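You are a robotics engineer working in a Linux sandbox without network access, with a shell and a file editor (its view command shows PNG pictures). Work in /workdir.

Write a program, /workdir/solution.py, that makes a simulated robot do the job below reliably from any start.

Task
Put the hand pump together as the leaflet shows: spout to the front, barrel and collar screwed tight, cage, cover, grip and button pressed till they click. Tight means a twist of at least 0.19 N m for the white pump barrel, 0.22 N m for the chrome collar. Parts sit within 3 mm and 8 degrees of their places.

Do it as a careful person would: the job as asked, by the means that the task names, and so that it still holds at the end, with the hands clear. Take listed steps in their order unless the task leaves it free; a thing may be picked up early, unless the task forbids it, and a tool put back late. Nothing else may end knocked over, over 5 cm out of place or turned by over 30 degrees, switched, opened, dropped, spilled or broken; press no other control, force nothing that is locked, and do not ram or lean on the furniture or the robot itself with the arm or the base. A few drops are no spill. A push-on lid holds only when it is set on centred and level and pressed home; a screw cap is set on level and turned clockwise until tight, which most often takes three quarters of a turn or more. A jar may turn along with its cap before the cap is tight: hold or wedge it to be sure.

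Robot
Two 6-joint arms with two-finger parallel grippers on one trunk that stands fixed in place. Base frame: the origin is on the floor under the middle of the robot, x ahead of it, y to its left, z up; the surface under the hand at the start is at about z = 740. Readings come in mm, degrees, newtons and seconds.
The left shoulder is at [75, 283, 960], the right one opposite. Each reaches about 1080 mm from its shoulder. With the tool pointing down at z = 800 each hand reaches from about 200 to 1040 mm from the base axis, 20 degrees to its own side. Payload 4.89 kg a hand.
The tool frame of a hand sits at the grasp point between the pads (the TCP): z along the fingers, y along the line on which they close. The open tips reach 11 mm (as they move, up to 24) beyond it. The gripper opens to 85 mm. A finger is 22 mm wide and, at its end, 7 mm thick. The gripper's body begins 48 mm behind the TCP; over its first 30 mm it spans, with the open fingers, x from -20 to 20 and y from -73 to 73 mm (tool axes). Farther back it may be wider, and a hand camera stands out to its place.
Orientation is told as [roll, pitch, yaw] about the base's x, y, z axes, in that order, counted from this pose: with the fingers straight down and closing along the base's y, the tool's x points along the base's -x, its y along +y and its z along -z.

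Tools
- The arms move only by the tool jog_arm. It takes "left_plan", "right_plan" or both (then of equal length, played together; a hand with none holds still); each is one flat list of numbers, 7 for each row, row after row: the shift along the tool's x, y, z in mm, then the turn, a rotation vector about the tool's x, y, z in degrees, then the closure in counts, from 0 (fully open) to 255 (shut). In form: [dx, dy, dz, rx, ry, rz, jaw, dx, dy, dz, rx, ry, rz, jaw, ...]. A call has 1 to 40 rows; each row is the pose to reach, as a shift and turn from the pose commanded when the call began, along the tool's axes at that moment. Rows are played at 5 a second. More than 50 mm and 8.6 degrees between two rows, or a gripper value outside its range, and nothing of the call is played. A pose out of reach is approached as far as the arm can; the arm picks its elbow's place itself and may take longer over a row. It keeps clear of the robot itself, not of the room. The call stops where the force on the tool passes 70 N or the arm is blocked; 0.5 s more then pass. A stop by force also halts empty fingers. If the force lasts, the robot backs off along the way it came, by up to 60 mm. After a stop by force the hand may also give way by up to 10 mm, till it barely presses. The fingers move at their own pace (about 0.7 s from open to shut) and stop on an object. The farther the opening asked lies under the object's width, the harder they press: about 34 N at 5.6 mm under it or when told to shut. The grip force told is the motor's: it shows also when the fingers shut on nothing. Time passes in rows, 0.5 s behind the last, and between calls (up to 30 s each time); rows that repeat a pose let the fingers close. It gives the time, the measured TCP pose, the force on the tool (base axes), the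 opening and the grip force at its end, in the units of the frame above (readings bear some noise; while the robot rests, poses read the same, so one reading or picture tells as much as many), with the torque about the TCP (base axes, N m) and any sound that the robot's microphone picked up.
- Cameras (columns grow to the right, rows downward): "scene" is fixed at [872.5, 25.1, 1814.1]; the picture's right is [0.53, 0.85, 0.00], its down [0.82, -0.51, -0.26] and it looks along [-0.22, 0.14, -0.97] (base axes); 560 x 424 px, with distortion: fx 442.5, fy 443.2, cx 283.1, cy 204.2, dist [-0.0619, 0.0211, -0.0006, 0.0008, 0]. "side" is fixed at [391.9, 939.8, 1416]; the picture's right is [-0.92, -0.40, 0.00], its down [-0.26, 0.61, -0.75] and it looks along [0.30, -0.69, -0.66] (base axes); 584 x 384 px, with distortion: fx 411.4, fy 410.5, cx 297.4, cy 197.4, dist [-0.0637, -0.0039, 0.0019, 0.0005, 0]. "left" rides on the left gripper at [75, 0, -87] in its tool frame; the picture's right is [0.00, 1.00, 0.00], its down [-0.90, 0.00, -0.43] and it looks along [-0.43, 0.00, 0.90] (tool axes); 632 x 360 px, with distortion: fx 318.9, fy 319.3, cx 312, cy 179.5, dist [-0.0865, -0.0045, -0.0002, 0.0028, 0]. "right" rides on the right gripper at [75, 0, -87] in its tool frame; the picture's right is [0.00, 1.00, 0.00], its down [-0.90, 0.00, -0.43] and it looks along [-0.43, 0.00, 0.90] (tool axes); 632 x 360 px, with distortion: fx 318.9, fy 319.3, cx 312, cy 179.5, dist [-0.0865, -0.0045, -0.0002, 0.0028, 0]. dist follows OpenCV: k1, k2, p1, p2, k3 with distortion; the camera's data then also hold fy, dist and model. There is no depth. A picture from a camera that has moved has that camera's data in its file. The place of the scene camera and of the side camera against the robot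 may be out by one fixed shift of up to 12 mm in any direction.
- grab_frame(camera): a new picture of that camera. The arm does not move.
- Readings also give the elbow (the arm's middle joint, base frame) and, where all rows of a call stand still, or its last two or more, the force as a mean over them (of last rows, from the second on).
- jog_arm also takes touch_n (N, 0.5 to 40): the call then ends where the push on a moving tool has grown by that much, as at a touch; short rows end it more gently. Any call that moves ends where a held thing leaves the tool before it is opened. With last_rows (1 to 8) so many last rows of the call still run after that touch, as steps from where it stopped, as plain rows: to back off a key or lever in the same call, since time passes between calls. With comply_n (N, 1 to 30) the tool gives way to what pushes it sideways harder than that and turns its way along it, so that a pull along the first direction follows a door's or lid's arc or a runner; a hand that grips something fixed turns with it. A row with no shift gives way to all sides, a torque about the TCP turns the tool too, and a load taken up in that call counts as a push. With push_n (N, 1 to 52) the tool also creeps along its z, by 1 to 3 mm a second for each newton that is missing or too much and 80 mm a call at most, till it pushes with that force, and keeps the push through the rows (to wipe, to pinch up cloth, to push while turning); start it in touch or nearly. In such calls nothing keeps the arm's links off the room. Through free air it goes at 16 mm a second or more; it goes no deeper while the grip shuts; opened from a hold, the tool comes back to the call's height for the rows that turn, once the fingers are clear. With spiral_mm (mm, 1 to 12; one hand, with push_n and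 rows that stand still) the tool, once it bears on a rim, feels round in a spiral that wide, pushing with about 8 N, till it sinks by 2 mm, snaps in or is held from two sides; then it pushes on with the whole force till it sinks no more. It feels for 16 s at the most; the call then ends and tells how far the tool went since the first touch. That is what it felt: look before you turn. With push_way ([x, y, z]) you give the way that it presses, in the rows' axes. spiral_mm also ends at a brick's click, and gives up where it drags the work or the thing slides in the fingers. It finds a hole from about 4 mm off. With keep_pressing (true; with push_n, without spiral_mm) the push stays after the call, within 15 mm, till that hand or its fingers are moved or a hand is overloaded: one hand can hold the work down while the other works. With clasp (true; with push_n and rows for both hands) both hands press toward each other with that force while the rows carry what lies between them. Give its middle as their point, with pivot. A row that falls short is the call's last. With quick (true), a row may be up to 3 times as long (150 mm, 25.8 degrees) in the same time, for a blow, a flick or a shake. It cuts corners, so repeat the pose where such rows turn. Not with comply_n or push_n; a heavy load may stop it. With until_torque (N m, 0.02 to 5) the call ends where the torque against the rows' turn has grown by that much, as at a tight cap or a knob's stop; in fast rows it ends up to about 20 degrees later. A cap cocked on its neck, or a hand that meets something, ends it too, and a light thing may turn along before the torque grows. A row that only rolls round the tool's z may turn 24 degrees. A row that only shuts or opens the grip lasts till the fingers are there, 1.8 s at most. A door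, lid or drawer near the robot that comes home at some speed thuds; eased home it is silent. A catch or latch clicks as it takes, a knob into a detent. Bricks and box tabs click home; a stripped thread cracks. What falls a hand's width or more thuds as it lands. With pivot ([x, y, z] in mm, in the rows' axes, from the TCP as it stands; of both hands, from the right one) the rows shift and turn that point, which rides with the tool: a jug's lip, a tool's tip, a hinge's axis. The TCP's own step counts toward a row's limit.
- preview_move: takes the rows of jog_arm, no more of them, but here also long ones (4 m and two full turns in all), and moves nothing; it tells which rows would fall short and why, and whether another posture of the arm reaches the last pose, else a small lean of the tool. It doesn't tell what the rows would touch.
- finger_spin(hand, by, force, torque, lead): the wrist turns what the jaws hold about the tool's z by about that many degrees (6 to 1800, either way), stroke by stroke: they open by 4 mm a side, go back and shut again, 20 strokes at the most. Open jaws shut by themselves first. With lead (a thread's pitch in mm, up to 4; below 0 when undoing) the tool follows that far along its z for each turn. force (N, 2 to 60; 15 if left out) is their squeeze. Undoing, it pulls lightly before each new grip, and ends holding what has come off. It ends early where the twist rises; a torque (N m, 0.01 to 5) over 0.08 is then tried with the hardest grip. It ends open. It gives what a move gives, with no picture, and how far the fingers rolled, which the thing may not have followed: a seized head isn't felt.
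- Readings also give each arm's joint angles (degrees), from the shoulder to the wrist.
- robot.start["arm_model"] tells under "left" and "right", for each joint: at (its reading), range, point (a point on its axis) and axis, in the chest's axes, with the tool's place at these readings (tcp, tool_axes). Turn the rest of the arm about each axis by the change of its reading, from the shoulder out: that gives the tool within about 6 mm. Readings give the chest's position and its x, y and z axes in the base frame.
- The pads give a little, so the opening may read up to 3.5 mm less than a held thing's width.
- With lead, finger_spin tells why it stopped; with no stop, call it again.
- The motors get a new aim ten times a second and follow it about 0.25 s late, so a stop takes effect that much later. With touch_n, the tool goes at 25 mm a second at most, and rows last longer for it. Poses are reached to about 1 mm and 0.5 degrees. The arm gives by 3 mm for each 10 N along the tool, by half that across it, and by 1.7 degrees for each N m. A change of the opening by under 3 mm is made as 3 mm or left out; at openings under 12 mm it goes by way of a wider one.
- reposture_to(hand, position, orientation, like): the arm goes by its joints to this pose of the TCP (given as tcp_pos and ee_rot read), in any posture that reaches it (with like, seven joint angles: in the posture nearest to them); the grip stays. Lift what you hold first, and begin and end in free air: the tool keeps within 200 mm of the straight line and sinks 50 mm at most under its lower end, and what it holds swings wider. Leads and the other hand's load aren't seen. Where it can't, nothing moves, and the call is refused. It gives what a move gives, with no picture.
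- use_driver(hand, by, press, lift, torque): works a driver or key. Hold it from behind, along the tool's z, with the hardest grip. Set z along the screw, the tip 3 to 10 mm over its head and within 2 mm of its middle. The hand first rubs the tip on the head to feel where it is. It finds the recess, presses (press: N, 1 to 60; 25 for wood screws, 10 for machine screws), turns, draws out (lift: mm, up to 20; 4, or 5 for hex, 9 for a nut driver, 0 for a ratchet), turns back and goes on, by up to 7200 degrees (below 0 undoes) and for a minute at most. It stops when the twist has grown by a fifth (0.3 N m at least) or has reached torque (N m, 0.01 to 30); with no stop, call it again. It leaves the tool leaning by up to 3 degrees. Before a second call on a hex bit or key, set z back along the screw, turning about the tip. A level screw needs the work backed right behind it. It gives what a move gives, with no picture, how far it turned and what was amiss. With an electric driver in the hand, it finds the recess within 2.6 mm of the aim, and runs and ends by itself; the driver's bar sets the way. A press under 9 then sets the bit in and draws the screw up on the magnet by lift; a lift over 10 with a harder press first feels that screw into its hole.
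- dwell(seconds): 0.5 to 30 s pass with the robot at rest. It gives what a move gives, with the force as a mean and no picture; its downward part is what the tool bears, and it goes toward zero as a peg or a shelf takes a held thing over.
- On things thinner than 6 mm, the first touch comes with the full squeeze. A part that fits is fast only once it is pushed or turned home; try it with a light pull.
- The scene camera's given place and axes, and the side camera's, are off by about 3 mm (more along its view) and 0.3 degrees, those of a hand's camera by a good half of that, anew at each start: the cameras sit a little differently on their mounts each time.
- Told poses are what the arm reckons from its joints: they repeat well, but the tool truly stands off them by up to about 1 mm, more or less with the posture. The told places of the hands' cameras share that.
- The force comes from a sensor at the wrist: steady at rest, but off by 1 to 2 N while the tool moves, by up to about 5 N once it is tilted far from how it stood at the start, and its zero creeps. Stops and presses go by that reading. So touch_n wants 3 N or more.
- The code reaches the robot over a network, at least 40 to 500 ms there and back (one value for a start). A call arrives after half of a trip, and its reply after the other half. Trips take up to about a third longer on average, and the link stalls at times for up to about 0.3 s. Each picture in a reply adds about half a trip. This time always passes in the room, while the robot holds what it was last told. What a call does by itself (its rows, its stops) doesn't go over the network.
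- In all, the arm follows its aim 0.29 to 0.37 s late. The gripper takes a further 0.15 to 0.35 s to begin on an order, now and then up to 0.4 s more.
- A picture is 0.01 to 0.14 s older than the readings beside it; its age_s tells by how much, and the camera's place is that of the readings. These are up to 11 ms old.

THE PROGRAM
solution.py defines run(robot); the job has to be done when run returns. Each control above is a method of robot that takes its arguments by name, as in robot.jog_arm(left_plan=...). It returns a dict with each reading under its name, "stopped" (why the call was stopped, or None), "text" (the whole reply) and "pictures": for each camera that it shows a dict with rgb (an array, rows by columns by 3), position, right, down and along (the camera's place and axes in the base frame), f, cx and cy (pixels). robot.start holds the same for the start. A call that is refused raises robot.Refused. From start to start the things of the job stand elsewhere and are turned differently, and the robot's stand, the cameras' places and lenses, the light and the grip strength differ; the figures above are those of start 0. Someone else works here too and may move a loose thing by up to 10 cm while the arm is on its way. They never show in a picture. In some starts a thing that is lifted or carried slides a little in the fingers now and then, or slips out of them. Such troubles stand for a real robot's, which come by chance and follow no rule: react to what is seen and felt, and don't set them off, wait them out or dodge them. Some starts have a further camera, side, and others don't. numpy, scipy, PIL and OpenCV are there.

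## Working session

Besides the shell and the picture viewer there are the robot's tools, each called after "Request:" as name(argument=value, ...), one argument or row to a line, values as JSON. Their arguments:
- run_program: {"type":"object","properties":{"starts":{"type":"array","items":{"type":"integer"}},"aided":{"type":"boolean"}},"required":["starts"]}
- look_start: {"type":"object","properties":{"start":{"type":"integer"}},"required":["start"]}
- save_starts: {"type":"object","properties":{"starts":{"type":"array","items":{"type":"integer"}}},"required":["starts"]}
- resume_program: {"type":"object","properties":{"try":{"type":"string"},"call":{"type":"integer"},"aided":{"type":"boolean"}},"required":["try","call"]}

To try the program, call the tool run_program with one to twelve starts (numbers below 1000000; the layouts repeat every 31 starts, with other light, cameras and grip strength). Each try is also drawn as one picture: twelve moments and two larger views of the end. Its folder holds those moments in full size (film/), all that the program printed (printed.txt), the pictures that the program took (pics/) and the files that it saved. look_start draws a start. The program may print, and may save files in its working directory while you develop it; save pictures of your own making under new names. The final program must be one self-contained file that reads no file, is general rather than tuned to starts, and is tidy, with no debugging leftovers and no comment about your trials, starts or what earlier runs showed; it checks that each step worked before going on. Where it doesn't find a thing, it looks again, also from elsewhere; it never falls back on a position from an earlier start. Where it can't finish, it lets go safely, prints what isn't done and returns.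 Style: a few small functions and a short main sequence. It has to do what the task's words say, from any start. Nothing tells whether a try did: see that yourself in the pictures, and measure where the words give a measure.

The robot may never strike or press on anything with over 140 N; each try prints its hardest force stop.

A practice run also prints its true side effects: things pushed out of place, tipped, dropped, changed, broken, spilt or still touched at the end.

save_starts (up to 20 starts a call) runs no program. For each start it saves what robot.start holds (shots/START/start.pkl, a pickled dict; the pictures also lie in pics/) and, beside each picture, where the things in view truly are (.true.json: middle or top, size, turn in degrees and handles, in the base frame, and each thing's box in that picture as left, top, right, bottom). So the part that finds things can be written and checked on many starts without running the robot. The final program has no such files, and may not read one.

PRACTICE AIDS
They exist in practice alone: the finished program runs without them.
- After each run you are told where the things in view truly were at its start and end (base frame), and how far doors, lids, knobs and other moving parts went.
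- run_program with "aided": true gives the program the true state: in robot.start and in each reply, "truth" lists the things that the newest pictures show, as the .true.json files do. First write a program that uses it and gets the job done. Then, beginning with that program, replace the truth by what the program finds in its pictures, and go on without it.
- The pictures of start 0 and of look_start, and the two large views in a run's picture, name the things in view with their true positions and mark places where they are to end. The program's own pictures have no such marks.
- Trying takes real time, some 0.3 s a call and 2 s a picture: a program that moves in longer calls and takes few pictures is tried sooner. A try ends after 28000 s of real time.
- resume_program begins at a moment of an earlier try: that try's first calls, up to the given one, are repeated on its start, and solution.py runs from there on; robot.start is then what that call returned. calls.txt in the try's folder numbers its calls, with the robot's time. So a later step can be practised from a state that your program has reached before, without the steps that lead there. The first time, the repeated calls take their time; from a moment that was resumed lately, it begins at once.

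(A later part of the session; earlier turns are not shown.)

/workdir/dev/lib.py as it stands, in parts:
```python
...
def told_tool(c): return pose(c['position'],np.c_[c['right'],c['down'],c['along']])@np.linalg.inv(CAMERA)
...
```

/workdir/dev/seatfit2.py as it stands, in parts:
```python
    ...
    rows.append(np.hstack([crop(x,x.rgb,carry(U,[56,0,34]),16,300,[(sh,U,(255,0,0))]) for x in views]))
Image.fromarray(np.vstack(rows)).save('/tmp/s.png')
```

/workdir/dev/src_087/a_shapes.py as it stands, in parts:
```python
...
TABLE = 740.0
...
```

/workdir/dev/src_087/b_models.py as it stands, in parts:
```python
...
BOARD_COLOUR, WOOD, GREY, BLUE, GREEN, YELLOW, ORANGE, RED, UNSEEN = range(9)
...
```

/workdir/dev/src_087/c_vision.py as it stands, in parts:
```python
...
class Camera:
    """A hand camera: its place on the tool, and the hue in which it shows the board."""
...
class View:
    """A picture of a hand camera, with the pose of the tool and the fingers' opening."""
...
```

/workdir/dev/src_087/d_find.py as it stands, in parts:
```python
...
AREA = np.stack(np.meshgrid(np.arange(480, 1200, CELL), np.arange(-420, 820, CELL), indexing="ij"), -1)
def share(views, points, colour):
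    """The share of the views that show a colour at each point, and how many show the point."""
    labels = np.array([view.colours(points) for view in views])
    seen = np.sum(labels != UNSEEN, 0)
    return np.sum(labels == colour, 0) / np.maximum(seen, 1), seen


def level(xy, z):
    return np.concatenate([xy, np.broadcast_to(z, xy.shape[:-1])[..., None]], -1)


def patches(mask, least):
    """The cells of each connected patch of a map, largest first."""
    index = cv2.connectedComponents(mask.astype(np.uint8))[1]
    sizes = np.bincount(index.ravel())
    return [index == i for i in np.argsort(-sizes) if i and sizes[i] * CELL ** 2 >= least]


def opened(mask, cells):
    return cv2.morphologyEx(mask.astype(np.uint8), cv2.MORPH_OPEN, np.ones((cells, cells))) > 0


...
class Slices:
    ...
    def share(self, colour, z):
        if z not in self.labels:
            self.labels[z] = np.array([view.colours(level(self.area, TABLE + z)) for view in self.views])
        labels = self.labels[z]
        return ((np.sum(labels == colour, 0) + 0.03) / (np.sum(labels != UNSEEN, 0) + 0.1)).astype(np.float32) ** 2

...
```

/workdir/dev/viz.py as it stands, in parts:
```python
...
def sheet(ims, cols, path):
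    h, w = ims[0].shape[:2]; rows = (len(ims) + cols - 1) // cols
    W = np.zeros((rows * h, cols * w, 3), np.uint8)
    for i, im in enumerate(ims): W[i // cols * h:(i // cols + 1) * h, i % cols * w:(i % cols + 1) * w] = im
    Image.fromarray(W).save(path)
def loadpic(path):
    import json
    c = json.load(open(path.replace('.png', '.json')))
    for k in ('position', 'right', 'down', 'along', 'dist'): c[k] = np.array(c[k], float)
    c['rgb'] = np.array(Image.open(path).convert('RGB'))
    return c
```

```bash
cd /workdir && cat src/c_vision.py && cat src/z_main.py
```

```text
# ---------------------------------------------------------------- pictures

CAMERA = pose([75, 0, -87], np.array([[0, 1, 0], [-0.9027, 0, -0.4303], [-0.4303, 0, 0.9027]]).T)


def sample(image, uv, how=cv2.INTER_LINEAR, outside=0):
    flat = np.ascontiguousarray(uv, np.float32).reshape(-1, 2)
    rows = np.resize(flat, (len(flat) // 1024 + 1, 1024, 2))
    out = cv2.remap(image, rows, None, how, borderMode=cv2.BORDER_CONSTANT, borderValue=outside)
    return out.reshape((-1,) + image.shape[2:])[:len(flat)].reshape(uv.shape[:-1] + image.shape[2:])


class Camera:
    """A hand camera: its place on the tool, and the hue in which it shows the board."""

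    def __init__(self):
        self.mount, self.tint = CAMERA, np.zeros(2)

    def balance(self, views):
        hues = np.vstack([view.hue[::4, ::4][view.free[::4, ::4]] for view in views])
        self.tint = np.median(hues[hues[:, 0] - hues[:, 1] > 0.55], 0) - HUES[WOOD]
        for spread in (0.15, 0.08):
            near = hues[norm(hues - self.tint) < spread]
            self.tint = np.median(near, 0) if len(near) > 500 else self.tint
        for view in views:
            view.label()


class View:
    """A picture of a hand camera, with the pose of the tool and the fingers' opening."""

    def __init__(self, picture, camera, tool, width):
        self.camera, self.tool, self.fingers = camera, tool, fingers(width)
        self.focal, self.centre = np.array([picture["f"], picture["fy"]]), np.array([picture["cx"], picture["cy"]])
        self.lens = picture["dist"]
        rgb = picture["rgb"].astype(np.float32)
        self.tones = np.sqrt(cv2.GaussianBlur(rgb, (0, 0), 0.7) / 255 + 0.01)
        logs = cv2.GaussianBlur(np.log(rgb + 2), (0, 0), 0.7)
        self.hue, self.light = logs[..., ::2] - logs[..., 1:2], logs[..., 1].copy()
        self.glare = logs.min(-1) > np.log(225)
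        self.free = ~self.cover(self.fingers, tool, 2)
        self.label()

    @property
    def frame(self):
        return self.tool @ self.camera.mount

    def label(self):
        red, blue = np.moveaxis(self.hue - self.camera.tint.astype(np.float32), -1, 0)
        labels = np.argmin([(red - r) ** 2 + 0.36 * (blue - b) ** 2 for r, b in HUES.tolist()], 0)
        self.seen = np.select([~self.free, self.glare], [UNSEEN, GREY], labels).astype(np.uint8)

    def contrast(self):
        """How much of an edge runs through each pixel, from 0 to 1."""
        rise = sum(np.sum(np.gradient(self.tones, axis=axis) ** 2, -1) for axis in (0, 1))
        return cv2.GaussianBlur(rise / (rise + 0.02 ** 2) * self.free, (0, 0), 1)

    def bend(self, x, y):
        k1, k2, p1, p2 = map(float, self.lens[:4])
        r2 = np.minimum(x * x + y * y, 2.5)
        s = 1 + (k1 + k2 * r2) * r2 + 2 * p1 * y + 2 * p2 * x
        return np.stack([x * s + p2 * r2, y * s + p1 * r2], -1)

    def project(self, points):
        frame = self.frame
        x, y, z = frame[:3, :3].T @ np.reshape(points, (-1, 3)).T - (frame[:3, 3] @ frame[:3, :3])[:, None]
        z = np.maximum(z, 1)
        return (self.bend(x / z, y / z) * self.focal + self.centre).reshape(np.shape(points)[:-1] + (2,))

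    def cover(self, shape, T, grow):
        """The pixels that a shape takes up."""
        mask = np.zeros(self.light.shape, np.uint8)
        for body in shape.bodies:
            ends, t = carry(T, body.corners), np.linspace(0, 1, 6)[:, None, None, None]
            points = (ends[:, None] * t + ends[None] * (1 - t)).reshape(-1, 3)
            points = points[into(self.frame, points)[:, 2] > 15]
            if len(points):
                cv2.fillConvexPoly(mask, cv2.convexHull(self.project(points).round().clip(-2e3, 2e3).astype(np.int32)), 1)
        return cv2.dilate(mask, np.ones((2 * grow + 1, 2 * grow + 1))) > 0

    def colours(self, points):
        return sample(self.seen, self.project(points), cv2.INTER_NEAREST, UNSEEN)

    def lightness(self, points):
        return sample(self.light, self.project(points), outside=5)

    def scale(self, point):
        """Millimetres to a pixel at a point."""
        return norm(point - self.frame[:3, 3]) / self.focal[0]

    def outline(self, shape, T, border, hiding=()):
        """The points of a shape's outline that show, with their pixels and the normals in the picture."""
        eye, middle = self.frame[:3, 3], carry(T, shape.middle)
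        P, along = shape.outline(into(T, eye), max(2.2 * self.scale(middle), shape.radius / 25))
        P, along = carry(T, P), along @ T[:3, :3].T
        uv = self.project(P)
        shows = np.all((uv > border) & (uv < np.array(self.light.shape[::-1]) - border - 1), 1)
        for other, where in hiding:
            shows &= ~other.blocks(into(where, P), into(where, eye))
        if not self.clear(uv[shows]):
            shows &= ~self.fingers.blocks(into(self.tool, P), into(self.tool, eye), -0.5)
        P, uv = P[shows], uv[shows]
        return P, uv, unit(self.project(P + 0.1 * along[shows]) - uv)[:, ::-1] * [1, -1]

    def overlay(self, shape, T, shifts):
        """How well the outline lies on edges after each of some shifts of the shape."""
        P, _, normal = self.outline(shape, T, 2)
        uv = self.project(P + shifts[:, None])
        rise = np.sum((sample(self.tones, uv + 0.6 * normal) - sample(self.tones, uv - 0.6 * normal)) ** 2, -1)
        return np.sum(rise / (rise + 0.03 ** 2), 1) / (len(P) + 1)

    def edges(self, shape, T, reach, hiding):
        """Looks across the shape's outline for edges: points, normals, offsets (pixels) and strengths."""
        P, uv, normal = self.outline(shape, T, reach + 2, hiding)
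        steps = np.arange(-reach - 1, reach + 1.01, 0.5)
        tones = sample(self.tones, uv[:, None] + steps[:, None] * normal[:, None])
        rise = norm(tones[:, 2:] - tones[:, :-2])
        peaks = rise[:, 1:-1] * (rise[:, 1:-1] >= np.maximum(rise[:, 2:], rise[:, :-2]))
        k = np.argmax(np.sqrt(peaks) * np.exp(-0.7 * (steps[2:-2] / reach) ** 2), 1)
        before, at, after = (rise[np.arange(len(k)), k + i] for i in range(3))
        offset = steps[k + 2] + (0.25 * (after - before) / np.maximum(2 * at - before - after, 1e-6)).clip(-0.5, 0.5)
        strength = peaks[np.arange(len(k)), k] ** 2
        return P, normal, offset, strength / (strength + 0.02 ** 2)

    def clear(self, uv):
        return not len(uv) or self.free[uv[:, 1].astype(int), uv[:, 0].astype(int)].all()

    def sensitivity(self, P, normal):
        """Pixels along the normal for each millimetre that the points shift."""
        uv = self.project(P)
        return np.stack([np.sum((self.project(P + 0.1 * axis) - uv) * normal, 1) for axis in np.eye(3)], 1) * 10


def nudge(T, step, pivot):
    """A pose after a small shift (mm) and turn (degrees) about a pivot."""
    R = turn(step[3:])
    return pose(pivot + step[:3] - R @ pivot, R) @ T


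def levers(arms, J):
    return np.c_[J, np.radians(np.cross(arms, J))]


def edge_equations(view, shape, T, reach, hiding=()):
    """Weighted rows that tie a shift and turn of the shape to the edges in a view."""
    P, normal, offset, strength = view.edges(shape, T, reach, hiding)
    J = view.sensitivity(P, normal)
    weight = 0.5 * np.sqrt(strength / (1 + (2.5 * offset / reach) ** 2))
    return P, J * weight[:, None], offset * weight


def fit(shape, T, views, spread, reaches=(5, 4, 3, 2, 2), axes=np.eye(3), hiding=()):
    """Moves a shape onto the pictures' edges; spread is how far it may shift and turn along the axes."""
    prior = np.kron(np.eye(2), axes.T) / np.array(spread, float)[:, None]
    moved = np.zeros(6)
    for reach in reaches:
        pivot, rows, wanted = carry(T, shape.middle), [prior], [-prior @ moved]
        for view in views:
            P, J, offset = edge_equations(view, shape, T, reach, hiding)
            rows.append(levers(P - pivot, J))
            wanted.append(offset)
        step = np.linalg.lstsq(np.vstack(rows), np.concatenate(wanted), rcond=None)[0]
        T, moved = nudge(T, step, pivot), moved + step
    return T


def centre_camera(shape, T, views):
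    """Searches the sideways shifts of a thing and of the camera on its hand that suit views from all round."""
    span, options = np.arange(-14, 14.1, 0.7), grid(*[np.arange(-7, 7.1, 1)] * 4)
    score = 0
    for view in views:
        scores = view.overlay(shape, T, grid(span, span, [0])).reshape(len(span), -1).astype(np.float32)
        shifts = options[:, :2] - options[:, 2:] @ view.tool[:2, :2].T
        score = score + sample(cv2.GaussianBlur(scores, (0, 0), 0.7), (shifts[:, ::-1] - span[0]) / 0.7)
    thing, camera = np.c_[options[score.argmax()].reshape(2, 2), np.zeros(2)]
    views[0].camera.mount = shifted(views[0].camera.mount, camera)
    return shifted(T, thing)


def calibrate(shapes, poses, views, reaches):
    """Fits the cameras' mounts together with the poses of things that stand on the table."""
    cameras = list(dict.fromkeys(view.camera for view in views))
    prior = np.diag(1 / np.array([2, 2, 2, 0.2, 0.2, 0.2] * len(cameras) + [20, 20, 0.1, 0.02, 0.02, 10] * len(shapes)))
    for reach in reaches:
        moved = [departure(camera.mount, CAMERA) for camera in cameras] + [np.eye(6)[2] * (T[2, 3] - TABLE) for T in poses]
        rows, wanted = [prior], [-prior @ np.concatenate(moved)]
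        for view, (k, shape) in itertools.product(views, enumerate(shapes)):
            P, J, offset = edge_equations(view, shape, poses[k], reach)
            row, on_tool = np.zeros((len(P), len(moved), 6)), J @ view.tool[:3, :3]
            row[:, len(cameras) + k] = levers(P - poses[k][:3, 3], J)
            row[:, cameras.index(view.camera)] = -levers(into(view.tool, P) - view.camera.mount[:3, 3], on_tool)
            rows.append(row.reshape(-1, len(prior)))
            wanted.append(offset)
        steps = np.linalg.lstsq(np.vstack(rows), np.concatenate(wanted), rcond=None)[0].reshape(-1, 6)
        for camera, step in zip(cameras, steps):
            camera.mount = nudge(camera.mount, step, camera.mount[:3, 3])
        poses = [nudge(T, step, T[:3, 3]) for T, step in zip(poses, steps[len(cameras):])]
    return poses


def edge_support(shape, T, views, hiding=()):
    """The share of the outline that lies on edges of the pictures."""
    found = [view.edges(shape, T, 2, hiding)[2:] for view in views]
    hits = np.concatenate([strength * np.exp(-(offset / 1.2) ** 2) for offset, strength in found] + [np.zeros(10)])
    return hits.mean()


def persist(arms, step, *what):
    """Tries a step again after trouble, a few times."""
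    for left in range(9, -1, -1):
        try:
            return step(*what)
        except Trouble as trouble:
            print(trouble)
            for arm in arms:
                with contextlib.suppress(Trouble):
                    recover(arm)
            if not left:
                raise


def run(robot):
    room = Room()
    left, right = arms = [Arm(robot, side, room) for side in ("left", "right")]
    left.other, right.other = right, left
    try:
        persist(arms, get_bearings, arms)
        persist(arms, make_room, arms)
        for part in PARTS:
            persist(arms, install, arms, part)
            if part is BARREL:
                persist(arms, tighten, left, part)
            if part is COLLAR:
                persist(arms, finish_collar, arms)
        print("The pump is put together." if room.latched(BUTTON) else "All parts are on, but a catch has come out again.")
    except (Trouble, Lost) as trouble:
        print(f"Stopped: {trouble}. Not done:", ", ".join(part.name for part in PARTS if part not in room.fitted))
    for arm in arms:
        with contextlib.suppress(Trouble):
            arm.travel(arm.rest)
```

```bash
cd /workdir && cat src/e_room.py && cat dev/build.py && cat dev/lib.py | head -80
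```

```text
# ---------------------------------------------------------------- the room

class Room:
    """What stands where."""

    def __init__(self):
        self.base = self.board = self.leaflet = self.table = self.tops = None
        self.fixtures, self.parts, self.fitted = [], {}, []
        self.false_leads, self.failed_grasps = [], []
        self.laid = {}  # the poses in which parts were set down
        self.catches = 0  # those heard to snap in, less those heard to pop out

    def furnish(self, views):
        """Finds the table and what stands on it besides the pump's parts."""
        board, others = find_boards(views)
        table, half = find_table(views)
        self.leaflet = find_leaflet(views)
        self.table = np.all(abs(into(table, level(AREA, TABLE))[..., :2]) < half + 2, -1)
        self.fixtures = [(Shape(box((half[0] + 5, half[0] + 200), (-900, 900), (0, 900))), table), (LEAFLET, self.leaflet)]
        for T, (x, y) in others:
            self.table &= ((AREA[..., 1] - T[1, 3]) * np.sign(board[1, 3] - T[1, 3]) > y + 3) | (abs(AREA[..., 0] - T[0, 3]) > x + 15)
            self.fixtures.append((Shape(box((-x, x), (-y, y), (0, 8)), box((20 - x, x - 20), (20 - y, y - 20), (8, 55))), T))
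        if self.base is None:
            self.base, board = calibrate([BASE, BOARD], [find_base(views, self.table), board], views, (4, 3, 2, 2))
        self.board = board
        self.fixtures += [(BOARD, board)] + [(shape, board @ pose(at)) for shape, at in NESTS]
        self.tops = 8 * sum(self.distance(level(AREA, TABLE + z), 1, PARTS) < 0 for z in (6, 14))

    def study(self, views):
        """Notes what stands where, from views of the whole table."""
        for view in views:
            view.label()
        self.furnish(views)
        views = [self.hide(view) for view in views]
        self.parts = {part: self.parts[part] for part in self.fitted}
        for count, least in ((3, 0.6), (6, 0)):
            self.parts.update(self.search([part for part in PARTS if part not in self.parts], views, self.table, count, least))

    def hide(self, view):
        """Leaves the leaflet and the pump out of a view's colours."""
        if self.base is not None:
            pump = [(NUT, self.base), (NECK, self.base)] + [(part.shape, self.parts[part]) for part in self.fitted]
            for shape, T in [(LEAFLET, self.leaflet)] + pump:
                view.seen[view.cover(shape, T, 3)] = UNSEEN
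        return view

    def distance(self, P, horizon, without=()):
        """How far points are from the nearest thing, up to a horizon."""
        flat = P.reshape(-1, 3)
        nearest, low, high = np.minimum(flat[:, 2] - TABLE, horizon), flat.min(0), flat.max(0)
        things = self.fixtures + [(BASE, self.base)] * (self.base is not None)
        for shape, T in things + [(part.shape, T) for part, T in self.parts.items() if part not in without]:
            corners = carry(T, shape.corners)
            least, most = corners.min(0) - horizon - 1, corners.max(0) + horizon + 1
            if np.all(least < high) and np.all(most > low):
                near = np.all((flat > least) & (flat < most), 1)
                nearest[near] = np.minimum(nearest[near], shape.distance(into(T, flat[near])))
        return nearest.reshape(P.shape[:-1])

    def search(self, parts, views, region, count, least=0.6):
        """The poses of those of the parts that the views show in a region, off the places of the others."""
        region = region & self.table
        for other, T in self.parts.items():
            if other not in parts:
                region[region] = other.shape.distance(into(T, level(AREA[region], carry(T, other.shape.middle)[2]))) > 2
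        rests = {lift: region & grown(self.tops == lift, 12) for lift in (0, 8, 16)}
        found = candidates(parts, views, rests, count) if parts and region.any() else []
        return assign([(score - self.doubt(part, T), part, T) for score, part, T in found], least)

    def doubt(self, part, T):
        """How much it speaks against a pose that a close look has failed to find the part there."""
        return 0.5 * sum(other is part and norm(carry(T, part.shape.middle) - place) < 20 for other, place in self.false_leads)

    def around(self, part, radius):
        return norm(AREA - carry(self.parts[part], part.coloured.middle)[:2]) < radius

    def inspect(self, part, views):
        """Whether close views show a part about where it was; notes its pose if so."""
        lifts = np.unique(self.tops[self.around(part, part.shape.radius + 4)])
        guesses = [self.parts[part], *self.search([part], views, self.around(part, 25), 2).values()]
        score, T = max((examine(part, T, views, lifts) for T in guesses), key=lambda option: option[0])
        twin = {BUSH: BUTTON, BUTTON: BUSH}.get(part)
        if twin in self.loose() and examine(twin, T, views, lifts)[0] > max(score, 0.3):
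            self.parts[part], self.parts[twin] = self.parts[twin], T
            return False
        if score > 0.25:
            self.parts[part] = right_way(part, T, views, self.laid.get(part, T)[:3, 2])
        else:
            self.false_leads.append((part, carry(self.parts[part], part.shape.middle)))
        return score > 0.25

    def review(self, views):
        """Follows loose parts that the views show to have left their places, and tells the tall ones among them."""
        strays = []
        for part in self.loose():
            T, tall, bare = self.parts[part], self.crown(part) > TABLE + 70, bareness(part, self.parts[part], views)
            if bare > (0.4 if tall else 0.92):
                U = self.search([part], views, self.around(part, 125), 3, 1.5).get(part, T)
                if bare > 0.6 or norm(U[:3, 3] - T[:3, 3]) > 20:
                    self.parts[part] = U
                    strays += [part] * bool(tall)
        return strays

    def loose(self):
        return [part for part in self.parts if part not in self.fitted]

    def crown(self, part):
        return carry(self.parts[part], part.shape.corners)[:, 2].max()

    def skyline(self, xy):
        """How high the loose parts stand that are near some places, or may have been moved there since they were seen."""
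        return np.max([self.crown(part) * (norm(xy - self.parts[part][:2, 3]) < 180) for part in self.loose()] + [0 * xy[:, 0]], 0)

    def top(self, T):
        """The height over the table of the lowest top round a place."""
        return self.tops[norm(AREA - T[:2, 3]) < 40].min(initial=8)

    def home(self, part):
        """The pose of a part in the finished pump."""
        T = shifted(self.base, part.seat * UP)
        if part in (VALVE, COVER):
            T[:2, 3] = carry(self.parts[SPOUT], [SPOUT_SEAT, 0, 0])[:2]
        return T @ pose([0, 0, 0], about("z", 180.3 * (part is SPOUT)))

    def standoff(self, part):
        """How high a part stands over its place on the pump; infinite if it is elsewhere."""
        off = self.parts.get(part, np.eye(4))[:3, 3] - self.home(part)[:3, 3]
        return off[2] if norm(off[:2]) < 12 and off[2] > -10 else np.inf

    def threaded(self, part):
        return part.screws and self.standoff(part) < part.proud

    def latched(self, part):
        """Whether all the catches up to that of a part are in."""
        return self.catches >= sum(other.clicks for other in PARTS[:PARTS.index(part) + 1])

    def drop(self, part):
        """Notes that a part has fallen onto the table from where it was."""
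        self.laid.pop(part, None)
        self.parts[part] = rested(part, carry(self.parts[part], part.shape.middle)[:2], np.eye(3), 0)

    def entry(self, part):
        """The height of the top of the pump over which a part has to go."""
        home = self.home(part)
        under = [other for other in self.fitted if norm(self.parts[other][:2, 3] - home[:2, 3]) < 10]
        return max([self.parts[other][2, 3] + other.shape.height for other in under] + [home[2, 3] + 8])

    def crowded(self, xy):
        """Whether the finished pump would leave the hand no room over some places."""
        spout = self.home(SPOUT)
        return SPOUT.shape.distance(into(spout, level(xy, spout[2, 3] + 10))) < 58

    def spots(self, part, arms):
        """Free level places that the arms reach, for setting a part down, best first."""
        taken = np.any([self.distance(level(AREA, TABLE + self.tops + z), 1, [part]) < 0.9 for z in (2, 12, 24)], 0)
        free = np.maximum(*[depth(self.table & ~taken & (self.tops == lift)) for lift in (0, 8)])
        worth = np.minimum(free - 0.6 * part.shape.radius, 45) - 1e3 * (free < 0.6 * part.shape.radius + 8)
        across = (AREA[..., 1] > self.base[1, 3]) != (self.parts[part][1, 3] > self.base[1, 3])
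        worth -= 1e3 * grown(self.crowded(AREA), 10) + norm(AREA - self.parts[part][:2, 3]) / 20 + 2 * len(self.fitted) * across
        for arm in arms:
            worth -= np.abs(norm(AREA - arm.pan[:2]) - 680) ** 2 / 1200 + 1e3 * (norm(AREA - arm.pan[:2]) > 880)
        worth += np.minimum(self.distance(level(AREA, TABLE + 90), 90, [part]), 90) / 4
        found = peaks(worth, level(AREA, TABLE + self.tops), 8)
        return np.reshape([spot for score, spot in found if score > -500], (-1, 3))
import sys,glob,pickle,base64,zlib
s=''.join(open(f).read() for f in sorted(glob.glob('/workdir/src/*.py')))
for extra in sys.argv[1:]:
    if '@' in extra:   # try@call : resume state
        t,n=extra.split('@'); d=pickle.load(open(f'/workdir/runs/{t}/rec.pkl','rb'))['snaps'][int(n)]
        s+='\nRESUME=%r\n'%base64.b64encode(zlib.compress(pickle.dumps((int(n),d)))).decode()
    else: s+='\n\n'+(open(f'/workdir/dev/{extra}.py').read() if '=' not in extra else extra+'\n')
open('/workdir/solution.py','w').write(s); compile(s,'solution.py','exec'); print(len(s.split('\n')),'lines')
import sys,glob,pickle,time; sys.path[:0]=['/workdir/dev']
exec(''.join(open(f).read() for f in sorted(glob.glob('/workdir/src/[a-y]_*.py'))))
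from PIL import Image
from viz import sheet
from data import survey as load_survey
np.set_printoptions(precision=2,suppress=True,linewidth=170)
def crop(view,rgb,target,half,px,items,hiding=()):
    uv=view.project(np.array([target],float))[0]; h=half/view.scale(np.array(target,float)); k=px/(2*h)
    M=np.array([[k,0,px/2-k*uv[0]],[0,k,px/2-k*uv[1]]]); im=cv2.warpAffine(rgb,M,(px,px),flags=cv2.INTER_CUBIC)
    for shape,T,col in items:
        P,_=shape.outline(into(T,view.frame[:3,3]),half/22)
        for u,v in view.project(carry(T,P))@M[:,:2].T+M[:,2]:
            if abs(u)<3000 and abs(v)<3000: cv2.circle(im,(int(u*16),int(v*16)),14,col,-1,cv2.LINE_AA,4)
    return im
def told_tool(c): return pose(c['position'],np.c_[c['right'],c['down'],c['along']])@np.linalg.inv(CAMERA)
def survey_views(s):
    V,T,st=load_survey(s); cams={'left':Camera(),'right':Camera()}
    views=[]
    for c in V:
        v=View(c,cams[c['side']],pose(c['p'],c['R']),c['w']); v.rgb=c['rgb']; v.side=c['side']; views.append(v)
    for side in cams: cams[side].balance([v for v in views if v.side==side])
    return views,T
def yaw_of(T): return np.degrees(np.arctan2(T[1,0],T[0,0]))
def room_views(s):
    views,T=survey_views(s); r=pickle.load(open(f'/workdir/dev/rooms/room{s}.pkl','rb'))
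    for v in views: v.camera.mount=r['mounts'][v.side]; v.seen[v.cover(LEAFLET,r['leaf'],4)]=UNSEEN; v.seen[v.cover(BASE,r['base'],2)]=UNSEEN
    allowed=np.all(abs(into(r['table'],level(AREA,TABLE))[...,:2])<r['half']+2,-1)
    for o,h in r['others']: allowed&=AREA[...,1]<o[1,3]-h[1]-3
    ground=lambda xy: TABLE+8*(BOARD.distance(into(r['board'],level(xy,TABLE+4)))<0)
    return views,T,allowed,ground,r
PART={p.name:p for p in PARTS}
def recorded(run):
    """views (dict by call number) and room of a logged run"""
    d=pickle.load(open(f'/workdir/runs/{run}/rec.pkl','rb')); room=Room(); cams={'left':Camera(),'right':Camera()}; views={}
    if d['snaps']:
        s=d['snaps'][min(d['snaps'])]
        room.base,room.leaflet,room.table,room.tops=s['base'],s['leaflet'],s['table'],s['tops']
        room.fixtures=[(Shape(*[Tube(*b) if isinstance(b,tuple) else Hull(b) for b in bs]),U) for bs,U in s['fixtures']]
        room.parts={PART[k]:U for k,U in s['parts'].items()}
        for c,e in zip(cams.values(),s['arms']): c.mount,c.tint=e['mount'],e['tint']
    class Lazy(dict):
        def __missing__(self,n):
            e=info[n]; pic=dict(e['pic']); pic['rgb']=cv2.imdecode(pic['rgb'],1)
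            v=View(pic,cams[e['side']],e['tool'],e['width']); v.rgb=pic['rgb']; v.info=e
            at(n); self[n]=room.hide(v); return v
    info={e['n']:e for e in d['views']}
    def at(n):
        room.parts={PART[k]:U for k,U in info[n]['parts'].items()}
        ks=[k for k in d['snaps'] if k<n]; room.fitted=[PART[k] for k in d['snaps'][max(ks)]['fitted']] if ks else []
    return Lazy(),info,room,at
```

```bash
cd /workdir && cat src/h_job.py
```

```text
# ---------------------------------------------------------------- looking round

SURVEY = {"right": [(690, -100, 1080, 25.5), (690, -260, 1080, 25.5), (760, -260, 1060, 0), (760, -100, 1060, 0)],
          "left": [(690, y, 1080, 25.5) for y in (560, 400, 240, 80)] + [(725, 80, 1127, 0), (725, 240, 1127, 0)]}


def survey(arms, aside=0):
    """Looks over the whole table with both hand cameras and notes what stands where."""
    views = []
    for arm in arms[::-1]:
        own = []
        for x, y, z, pitch in SURVEY[arm.side]:
            R = about("y", pitch) @ DOWN
            arm.travel(arm.raised(pose([x, y + aside, z] - R @ CAMERA[:3, 3], R), 0, 0), OPEN)
            own.append(arm.look())
        arm.camera.balance(own)
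        views += own
    arms[0].room.study(views)


def sight_in(arm, shape, T, point):
    """Looks at a point of a thing from all round, which fixes both the thing's pose and the camera's place on the hand."""
    views = []
    for yaw, height in ((0, 75), (-70, 55), (-145, 85), (0, 125), (70, 85), (145, 55)):
        tools = pose(carry(T, point) + np.outer(height + np.arange(0, 80, 10), UP), about("z", yaw) @ DOWN)
        usable = (arm.reach(tools) > 0) & (arm.clearance(tools, OPEN, horizon=15) > 12) & arm.overhead(tools)
        if usable.any():
            arm.travel(tools[usable.argmax()], OPEN)
            views.append(arm.look())
    if len(views) > 2:
        T, = calibrate([shape], [centre_camera(shape, T, views)], views, (4, 3, 2, 2, 2))
    if len(views) < 3 or edge_support(shape, T, views) < 0.3:
        raise Trouble(f"the {arm.side} camera can't be sighted in")
    return T


def get_bearings(arms):
    """Fixes the cameras' places and the pump's axis, and then finds everything anew with the cameras so sighted in."""
    (left, right), room = arms, arms[0].room
    survey(arms)
    room.base = sight_in(left, BASE, room.base, 45 * UP)
    sight_in(right, BOARD, room.board, BOARD.corners.min(0) + 20 * UP)
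    survey(arms)


def look_at(arms, part, back, point=None):
    """Three views of the place where a part was last seen."""
    point = carry(arms[0].room.parts[part], part.shape.middle if point is None else point)
    for arm in sorted(arms, key=lambda arm: norm(point[:2] - arm.pan[:2]) - 150 * arm.sign - 1e3 * arm.sign * (point[2] > 820)):
        views = []
        while len(views) < 3 and (T := vantage(arm, point, part, views, back)) is not None:
            arm.travel(T, OPEN)
            views.append(arm.look())
        if views:
            return views
    raise Trouble(f"no camera gets near the {part.name}")


def locate(arms, part):
    """Finds a loose part afresh: where it was, then farther round, then on the whole table. Gives the views that show it."""
    room = arms[0].room
    for aside in (0, 0, 60, -50, 30, -25):
        if part not in room.parts:
            survey(arms, aside)
        if part in room.parts:
            views = look_at(arms, part, 70)
            if room.inspect(part, views):
                return views
            views += look_at(arms, part, 170)
            region = room.around(part, 160)
            del room.parts[part]
            room.parts.update(room.search([part], views, region, 4))
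    raise Lost(f"the {part.name} is nowhere to be seen")


def scout(arms, part):
    """Locates a part, and then any tall one that has left its place nearby and could be in the hand's way."""
    for other in arms[0].room.review(views := locate(arms, part)):
        locate(arms, other)
        views = locate(arms, part)
    return views


def sight_spout(arms):
    """Measures how the spout is turned on the barrel, and where its valve seat is."""
    room = arms[0].room
    views = look_at(arms, SPOUT, 70, [SPOUT_SEAT, 0, 36])
    hiding = [(part.shape, room.parts[part]) for part in room.fitted if part is not SPOUT]
    starts = room.home(SPOUT) @ pose([0, 0, 0], about("z", np.arange(-21, 21.1, 3)))
    fits = [fit(SPOUT.shape, T, views, (1, 1, 0.5, 0.01, 0.01, 3), hiding=hiding) for T in starts]
    T = max(fits, key=lambda T: edge_support(SPOUT.shape, T, views, hiding))
    room.parts[SPOUT] = fit(Shape(SPOUT.shape.bodies[1]), T, views, (1, 1, 0.3, 0.01, 0.01, 0.01), (2, 2), hiding=hiding)
    return departure(T, room.home(SPOUT))[5]


# ---------------------------------------------------------------- handling

def pick(arm, part, grasp, there, views):
    """Takes a part and lifts it; views are those that showed where it lies."""
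    room, T = arm.room, arm.room.parts[part]
    room.failed_grasps.append(T @ grasp)
    arm.travel(backed(T @ grasp, HOVER), opening_for(part))
    if views:
        views = [arm.look()] + [view for view in views if view.camera is arm.camera]
        T = fit(part.shape, T, views, (2, 2, 0.01, 0.01, 0.01, 2), (4, 3, 2, 2))
        if edge_support(part.shape, T, views[:1]) < 0.32:
            raise Trouble(f"the {part.name} is no longer where it was")
    goal = T @ grasp
    arm.slide(backed(goal, 25))
    arm.feel(shifted(goal, -2 * part.thin * UP), 1.5 + 2.5 * part.thin, 4, 9)
    if norm(arm.tool[:3, 3] - goal[:3, 3]) > 3.5:
        raise Trouble(f"the fingers met something on their way to the {part.name}")
    if part is SEAL:  # a soft grip needs the finger tips clear of the ground
        arm.slide(shifted(goal, (arm.tool[2, 3] - goal[2, 3] + 2.1) * UP))
    arm.take(max(part.width - 8, 0))
    if not arm.holds or not -2.5 - 9 * (part is SEAL) < arm.width - part.width < 2.5:
        raise Trouble(f"the fingers did not get the {part.name}")
    off = departure(np.linalg.inv(arm.tool) @ T, np.linalg.inv(grasp)) * [part is not GASKET, 0, 1, 0, 1, 1]
    arm.load = part, nudge(np.linalg.inv(there), off, np.linalg.inv(there)[:3, 3])
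    if not room.threaded(part):
        arm.slide(shifted(arm.aim, LIFT * UP))
    room.failed_grasps.clear()


def check_hold(arm):
    """Looks whether the part has slid in the fingers, and notes how it lies in them now. The gasket swings in its pinch."""
    (part, held), view = arm.load, arm.look()
    T = arm.tool @ held
    if part is GASKET:
        axes = T[:3, :3]
        slides, spread = grid(np.arange(-7.5, 8, 2.5), [0], (-2, 0, 2)) @ axes.T, (2, 0.7, 1, 4, 4, 0.1)
    else:
        across = unit(np.cross(arm.tool[:3, 1], UP))
        axes = np.c_[across, arm.tool[:3, 1], np.cross(across, arm.tool[:3, 1])]
        slides, spread = np.outer((0, 3, 6, 9), -UP), (0.3, 0.3, 1.5, 0.5, 3, 1)
    fits = [fit(part.shape, shifted(T, slid), [view], spread, (5, 4, 3, 2), axes) for slid in slides]
    scores = [edge_support(part.shape, U, [view]) - 0.006 * norm(slid) * (part is not GASKET) for slid, U in zip(slides, fits)]
    U = fits[np.argmax(scores)]
    if max(scores) > 0.3 and norm(carry(U, part.shape.corners) - carry(T, part.shape.corners)).max() > 2 * (part is not GASKET):
        arm.load = part, np.linalg.inv(arm.tool) @ U


def tool_for(arm, place):
    return place @ np.linalg.inv(arm.load[1])


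def release(arm):
    part, held = arm.load
    arm.room.parts[part], arm.load = arm.tool @ held, None
    arm.grip(max(opening_for(part) - 3, arm.width + 6))
    arm.slide(backed(arm.aim, HOVER - 10))


def set_down(arm, place):
    arm.travel(tool_for(arm, shifted(place, LIFT * UP)))
    check_hold(arm)
    arm.slide(tool_for(arm, shifted(place, 14 * UP)))
    arm.feel(tool_for(arm, shifted(place, -4 * UP)), 6, 4, 9)
    arm.room.laid[arm.load[0]] = place
    release(arm)


def landing(room, part):
    """The pose at which a part is let go. The gasket, held by its wall, is hooked over the barrel's top."""
    if part is not GASKET:
        return room.home(part)
    T = shifted(room.home(part), (room.entry(part) + 1 - room.home(part)[2, 3]) * UP)
    return nudge(T, np.r_[0, 0, 0, 6 * T[:3, 0]], carry(T, [0, GASKET_WALL, 0]))


def fetch(arms, part):
    """Gets a part into the left hand, upright; if it lies amiss or too far off, it is moved first."""
    left, room = arms[0], arms[0].room
    for _ in range(6):
        views = [] if room.standoff(part) < np.inf else scout(arms, part)
        if tilt(room.parts[part]) < 1:
            way = plan(left, part, fitting_grasps(part), landing(room, part)[None], 0)[1]
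            if way:
                return pick(left, part, *way[:2], views)
        move(arms, part, views)
    raise Trouble(f"the {part.name} can't be brought upright")


def make_room(arms):
    """Moves the parts aside that the growing pump would hem in."""
    room = arms[0].room
    for part in PARTS[PARTS.index(GASKET):]:
        if part in room.parts and room.crowded(carry(room.parts[part], part.shape.middle)[:2]):
            move(arms, part, scout(arms, part))


def move(arms, part, views):
    """Puts a part on a free spot: upright in the left arm's reach, or a step nearer to that."""
    best = (-np.inf, None, None)
    for option in plan_move(arms, part):
        best = max(best, option, key=lambda o: o[0])
        if best[0] > 0:
            break
    _, arm, way = best
    if way is None:
        return rescue(arms, part)
    grasp, there, place = way
    pick(arm, part, grasp, there, views)
    set_down(arm, place)


def rescue(arms, part):
    """Lifts a part that leaves no room for a proper grasp out to a free spot."""
    room, opening = arms[0].room, min(round(2 * part.shape.radius) + 9, OPEN)
    arm, score, goal, place = max(((arm, *plan_rescue(arm, part, opening)) for arm in arms), key=lambda option: option[1])
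    if score == -np.inf or part is GASKET:  # the gasket gives no hold but by its wall
        raise Trouble(f"there is no way to take the {part.name}")
    room.failed_grasps.append(goal)
    arm.travel(backed(goal, HOVER), opening)
    arm.slide(backed(goal, 25))
    arm.feel(goal, 1.5, 4, 9)
    arm.take(max(part.width - 8, 0))
    if not arm.holds:
        raise Trouble(f"the fingers did not get the {part.name}")
    arm.load = part, np.linalg.inv(arm.tool) @ room.parts[part]
    arm.slide(shifted(arm.aim, LIFT * UP))
    set_down(arm, place)


# ---------------------------------------------------------------- fitting

SEATED = 2.4  # mm by which a part that is home may be felt off its height
TIGHT, HOME = 0.28, 0.47  # N m that a screwed part must be felt to bear, and that show it to be at its thread's end
GIVE = 0.6  # mm by which arm and fingers give for each newton of a push


def seat(arm, part):
    """Lowers the held part onto the pump as far as it goes; where it meets a rim, it tries a little aside."""
    room = arm.room
    place = landing(room, part)
    over = room.entry(part) - place[2, 3] + 5 * (part is GASKET)
    arm.travel(tool_for(arm, shifted(place, (over + 22) * UP)))
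    check_hold(arm)
    for radius, way in [(0, 0), *itertools.product((1.4, 2.8), (0, 180, 60, 240, 120, 300))]:
        goal = tool_for(arm, shifted(place, about("z", float(way))[:, 0] * radius))
        arm.slide(shifted(goal, (over + 5) * UP))
        arm.feel(shifted(goal, -4 * UP), 4 + part.proud)
        if (arm.tool @ arm.load[1])[2, 3] < room.home(part)[2, 3] + part.proud:
            return
        arm.slide(shifted(goal, (over + 8) * UP), touch=15)
        if arm.stopped:
            return
    raise Trouble(f"the {part.name} does not go on")


def from_above(T, height, opening, yaw=0.0):
    """The tool pose that has the finger tips at a height on the axis of a pose."""
    return pose(T[:3, 3] + (height + tip_reach(opening)) * UP, about("z", yaw) @ DOWN)


def screw(arm, part, by):
    """Turns a part on its thread by some degrees at most, lets go of it, and tells whether it got tight."""
    arm.room.parts[part], arm.load = arm.room.home(part), None
    arm.order(arm.robot.finger_spin, hand=arm.side, by=by, force=30, torque=0.3 if part is COLLAR else 0.45, lead=2)
    arm.aim, arm.opening, tight = arm.tool, arm.width, "rose to the torque" in arm.stopped
    arm.slide(backed(arm.aim, HOVER - 10))
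    return tight


def reach_round(arm, part):
    """Lowers the open fingers round a part that sits on its thread."""
    grasp = from_above(arm.room.home(part), part.tips, part.width)
    arm.travel(backed(grasp, HOVER), opening_for(part) + 6)
    arm.feel(grasp, 2, step=9)
    if norm(arm.tool[:3, 3] - grasp[:3, 3]) > 4:
        raise Trouble(f"the fingers do not get round the {part.name}")


def draw_up(arm, part):
    """Turns a part on in small steps until the wrist feels its twist, and tells the most that it felt."""
    zero, most = arm.twist, 0
    arm.grip(part.width - 14)
    for _ in range(40):
        arm.play((arm.aim @ pose([0, 0, 0], about("z", 0.7)))[None])
        most = max(most, arm.twist - zero)
        if most > HOME:
            break
    arm.grip(opening_for(part) + 6)
    arm.slide(backed(arm.aim, HOVER - 10))
    return most


def tighten(arm, part):
    """Screws a part down and measures that it is tight."""
    reach_round(arm, part)
    if not screw(arm, part, 720):
        raise Trouble(f"the {part.name} does not screw down")
    reach_round(arm, part)
    twist = draw_up(arm, part)
    if twist < TIGHT:
        raise Trouble(f"the {part.name} does not get tight")
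    print(f"The {part.name} is tight at {twist:.2f} N m.")


def centre_gasket(arm):
    """Shuts the fingers round the barrel's top from two sides, so that a gasket which hangs there drops down."""
    home, height = arm.room.home(BARREL), BARREL.shape.height
    for yaw in (0.0, 90.0):
        arm.travel(from_above(home, height + 20, OPEN, yaw), OPEN)
        arm.feel(from_above(home, height - 6, OPEN, yaw), 2, step=9)
        arm.grip(55)
        arm.grip(OPEN)


def press(arm, part, yaw):
    """Pushes on a part with the finger tips, until it clicks if it should, and tells how high it then stands."""
    home = arm.room.home(part)
    down = from_above(home, part.top, part.straddle, yaw)
    start = max(arm.room.entry(part) - home[2, 3] + 3, 12) if part.straddle else 12
    arm.travel(shifted(down, (start + 12) * UP), part.straddle)
    arm.slide(shifted(down, start * UP))
    arm.feel(shifted(down, -5 * UP), 6.5, 7)
    for force in (22, 36, 50) if part.clicks else () if part.screws or part is GASKET else (15,):
        height = arm.tool[2, 3] - down[2, 3]
        if -SEATED < height < part.proud and (not arm.room.latched(part) if part.clicks else height > 1.5):
            arm.play(np.array([arm.aim] * 8), push_n=force)
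            arm.slide(shifted(arm.aim, (GIVE * force + 5) * UP))
            arm.feel(shifted(down, -5 * UP), 6.5, 7)
    height = arm.tool[2, 3] - down[2, 3]
    if part.straddle:
        if arm.squeeze > 1.5:  # the part stands askew between the fingers
            height = max(height, 2 * SEATED)
        arm.grip(part.straddle + 10)
    arm.slide(shifted(down, (start + 12) * UP))
    return height


def push_home(arm, part):
    """Pushes a part down, a ring that hangs askew from several sides, and notes where it then is."""
    room, home = arm.room, arm.room.home(part)
    room.parts[part] = home
    if part is GASKET:
        centre_gasket(arm)
    for yaw in (0.0, 45.0, -45.0, 90.0) if part.thin else (0.0,):
        height = press(arm, part, yaw)
        if height < SEATED:
            break
    room.parts[part] = shifted(home, height * UP)
    if height < -SEATED:
        room.drop(part)


def install(arms, part):
    """Fits one part and checks that it is home. One that was left on the pump is felt for first."""
    left, room = arms[0], arms[0].room
    if room.standoff(part) < np.inf:
        push_home(left, part)
    if room.standoff(part) > SEATED:
        fetch(arms, part)
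        if not room.threaded(part):
            seat(left, part)
        if part.screws:
            screw(left, part, 980)
        else:
            release(left)
        push_home(left, part)
    if room.standoff(part) > SEATED:
        raise Trouble(f"the {part.name} is not on its seat")
    if part.clicks and not left.clicked:
        raise Trouble(f"the {part.name} has not clicked")
    room.parts[part], left.clicked = room.home(part), False
    room.fitted.append(part)


def hold_spout(arm):
    """Pinches the spout's end from a slant, which leaves room for the other hand, and tells the grasp."""
    R = about("y", 50.0) @ about("z", 180.0) @ DOWN
    grasp = pose([84, 0, 20] - (tip_reach(20) - 10) * R[:, 2], R)
    arm.travel(backed(arm.room.parts[SPOUT] @ grasp, HOVER), 40)
    arm.feel(arm.room.parts[SPOUT] @ grasp, 2)
    arm.take(10)
    if not arm.holds or abs(arm.width - 22) > 4:
        raise Trouble("the fingers did not get the spout")
    return grasp


def clamp_spout(arms, astray):
    """The right hand keeps the spout to the front while the left one tightens the collar; a spout astray is freed first."""
    (left, right), room = arms, arms[0].room
    reach_round(left, COLLAR)
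    left.stays = right.stays = True
    grasp = hold_spout(right)
    if astray:
        left.take(COLLAR.width - 14)
        left.slide(left.aim @ pose([0, 0, 0], about("z", -45.0)))
        left.grip(opening_for(COLLAR) + 6)
    left.slide(backed(left.aim, HOVER - 10))
    right.slide(room.home(SPOUT) @ grasp)
    tighten(left, COLLAR)
    right.grip(40)
    right.slide(backed(right.aim, HOVER))
    left.stays = right.stays = False


def finish_collar(arms):
    """Gets the collar tight, and sees that the spout then points to the front."""
    off = sight_spout(arms)
    for tolerance in (2, 2.5, 3.5, 5):
        clamp_spout(arms, abs(off) > 2)
        off = sight_spout(arms)
        if abs(off) < tolerance:
            return
    raise Trouble("the spout does not stay to the front")


def recover(arm):
    """Gets a hand away from where it is, and sets down what it holds."""
    arm.stays = False
    if arm.load:
        part, held = arm.load
        arm.slide(shifted(arm.aim, HOVER * UP))
        spots = arm.room.spots(part, [arm])
        if not len(spots):
            raise Trouble(f"there is no free place for the {part.name}")
        places, worth = next(resting_places(part, spots, True, arm.pan))
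        load, arm.load = arm.load, None
        worth = worth + ease(arm, part, places @ np.linalg.inv(held), opening_for(part))
        arm.load = load
        set_down(arm, places[worth.argmax()])
    elif arm.clearance(arm.aim[None], arm.width, horizon=16)[0] < 15 or not arm.overhead(arm.aim[None])[0]:
        arm.grip(min(max(arm.opening, arm.width) + 8, OPEN))
        arm.slide(backed(arm.aim, HOVER - 10))
```

```bash
cd /workdir && cat dev/data.py; cat dev/viz.py; grep -n "HUES" src/*.py; cat runs/088_start2096/pics/004_right.json; head -30 runs/088_start2096/calls.txt | cut -c1-200; ls runs | wc -l; du -sh runs; nproc
```

```text
import pickle, glob, numpy as np
from scipy.spatial.transform import Rotation as Rot
NAMES={'blue valve ball':'ball','black gasket':'gasket','chrome spout':'spout','green outlet valve':'valve','orange plunger':'plunger','grey guide bush':'bush','red rod seal':'seal','yellow ball cage':'cage','white pump barrel':'barrel','chrome valve cover':'cover','chrome collar':'collar','black ribbed grip':'grip','grey grip button':'button','hand pump leaflet':'leaflet','small draining board':'board'}
def survey(s):
    d=pickle.load(open(glob.glob(f'/workdir/runs/01[789]_start{s}/survey.pkl')[0],'rb'))
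    T={}
    for L in [d['start']['truth']]+[v['truth'] for v in d['views']]:
        for t in L: T[NAMES.get(t['name'],t['name'])]=t
    return d['views'],T,d['start']
import numpy as np, cv2, pickle
from PIL import Image
def project(c, P):
    P = np.atleast_2d(np.asarray(P, float)) - c['position']
    z = P @ c['along']; x = P @ c['right'] / z; y = P @ c['down'] / z
    k1, k2, p1, p2, k3 = c['dist']; r2 = x * x + y * y; s = 1 + k1 * r2 + k2 * r2 ** 2 + k3 * r2 ** 3
    xd = x * s + 2 * p1 * x * y + p2 * (r2 + 2 * x * x); yd = y * s + p1 * (r2 + 2 * y * y) + 2 * p2 * x * y
    return np.c_[xd * c['f'] + c['cx'], yd * c['fy'] + c['cy']]
def virt(c, target, half, px=400):
    """virtual pinhole view, upright, centred on target; half = half width in mm at the target"""
    target = np.asarray(target, float)
    a = target - c['position']; d = np.linalg.norm(a); a /= d
    r = np.cross(a, [0, 0, 1.]); r /= np.linalg.norm(r); dn = np.cross(a, r)
    u = (np.arange(px) - px / 2 + .5) / (px / 2) * half
    U, V = np.meshgrid(u, u)
    P = target + U[..., None] * r + V[..., None] * dn
    uv = project(c, P.reshape(-1, 3)).reshape(px, px, 2).astype(np.float32)
    return cv2.remap(c['rgb'], uv[..., 0], uv[..., 1], cv2.INTER_CUBIC)
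def sheet(ims, cols, path):
    h, w = ims[0].shape[:2]; rows = (len(ims) + cols - 1) // cols
    W = np.zeros((rows * h, cols * w, 3), np.uint8)
    for i, im in enumerate(ims): W[i // cols * h:(i // cols + 1) * h, i % cols * w:(i % cols + 1) * w] = im
    Image.fromarray(W).save(path)
def loadpic(path):
    import json
    c = json.load(open(path.replace('.png', '.json')))
    for k in ('position', 'right', 'down', 'along', 'dist'): c[k] = np.array(c[k], float)
    c['rgb'] = np.array(Image.open(path).convert('RGB'))
    return c
src/b_models.py:6:HUES = np.array([(0, 0), (0.5, -0.33), (0.24, 0.02), (-0.1, 0.5), (-0.3, -0.4), (0.33, -0.75), (0.8, -0.55), (1.0, -0.05)])
src/c_vision.py:23:        self.tint = np.median(hues[hues[:, 0] - hues[:, 1] > 0.55], 0) - HUES[WOOD]
src/c_vision.py:52:        labels = np.argmin([(red - r) ** 2 + 0.36 * (blue - b) ** 2 for r, b in HUES.tolist()], 0)
{"position": [688.6, -102.1, 1080.9], "right": [0.0026, 1.0, 0.0005], "down": [1.0, -0.0026, 0.0003], "along": [0.0003, 0.0005, -1.0], "f": 318.9, "cx": 312.0, "cy": 179.5, "fy": 319.3, "dist": [-0.0865, -0.0045, -0.0002, 0.0028, 0], "model": "radial", "age_s": 0.018}1 2.8 s jog_arm
2 5.2 s jog_arm
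3 5.3 s grab_frame
4 7.5 s jog_arm
5 7.6 s grab_frame
6 9.7 s jog_arm
7 9.9 s grab_frame
8 12.0 s jog_arm
9 12.2 s grab_frame
10 15.9 s jog_arm
11 18.2 s jog_arm
12 18.4 s grab_frame
13 20.5 s jog_arm
14 20.6 s grab_frame
15 22.8 s jog_arm
16 22.9 s grab_frame
17 25.1 s jog_arm
18 25.2 s grab_frame
19 27.4 s jog_arm
20 27.5 s grab_frame
21 29.7 s jog_arm
22 29.9 s grab_frame
23 33.3 s jog_arm
24 36.7 s jog_arm
25 36.9 s grab_frame
26 39.0 s jog_arm
27 39.1 s grab_frame
28 41.3 s jog_arm
29 41.4 s grab_frame
30 43.5 s jog_arm
327
15G	runs
2
```

```bash
cd /workdir && sed -n 1,14p src/b_models.py && cat > dev/first.py <<'EOF'
from lib import *
from viz import loadpic
import os,json
def first_views(run,skip=0):
    fs=sorted(f for f in glob.glob(f'/workdir/runs/{run}/pics/*.png') if not os.path.basename(f).startswith('000') and ('left' in f or 'right' in f))[skip:skip+10]
    cams={'left':Camera(),'right':Camera()}; views=[]
    for f in fs:
        c=loadpic(f); side='left' if 'left' in os.path.basename(f) else 'right'
        v=View(c,cams[side],told_tool(c),85.); v.rgb=c['rgb']; v.side=side; views.append(v)
    return views,cams
def balance(views,cams):
    for s in cams: cams[s].balance([v for v in views if v.side==s])
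PAL=np.array([(0,200,180),(170,110,50),(200,200,200),(0,0,255),(0,160,0),(255,255,0),(255,128,0),(255,0,0),(0,0,0)],np.uint8)
EOF
cat > /tmp/a.py <<'EOF'
import sys; sys.path.insert(0,'/workdir/dev')
from first import *
views,cams=first_views('088_start2096'); balance(views,cams)
print({s:c.tint for s,c in cams.items()},UNSEEN)
ims=[]
for v in views:
    ims+= [cv2.resize(v.rgb,(316,180)),cv2.resize(PAL[np.minimum(v.seen,8)],(316,180),interpolation=cv2.INTER_NEAREST)]
sheet(ims,4,'/tmp/s.png')
teal = share(views, level(AREA, TABLE + 8), BOARD_COLOUR)[0] > 0.6
for T,h in map(rectangle, patches(opened(teal, 4), 6000)): print(T[:2,3],h)
EOF
python3 /tmp/a.py
```

```text
# ---------------------------------------------------------------- the things of the job

BOARD_COLOUR, WOOD, GREY, BLUE, GREEN, YELLOW, ORANGE, RED, UNSEEN = range(9)
HUES = np.array([(0, 0), (0.5, -0.33), (0.24, 0.02), (-0.1, 0.5), (-0.3, -0.4), (0.33, -0.75), (0.8, -0.55), (1.0, -0.05)])


ANY, BLACK, MATT, WHITE, CHROME = (-3, 3), (-3, -0.55), (-0.5, 0.25), (0.0, 3), (-0.5, 3)
SPOUT_SEAT, GASKET_WALL = 56.0, 24.3


@dataclasses.dataclass(eq=False)
class Part:
{'left': array([-0.2 , -0.05], dtype=float32), 'right': array([-0.16,  0.02])} 8
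[760. 768.] [114.  50.]
[742.  -3.] [ 54. 121.]
```

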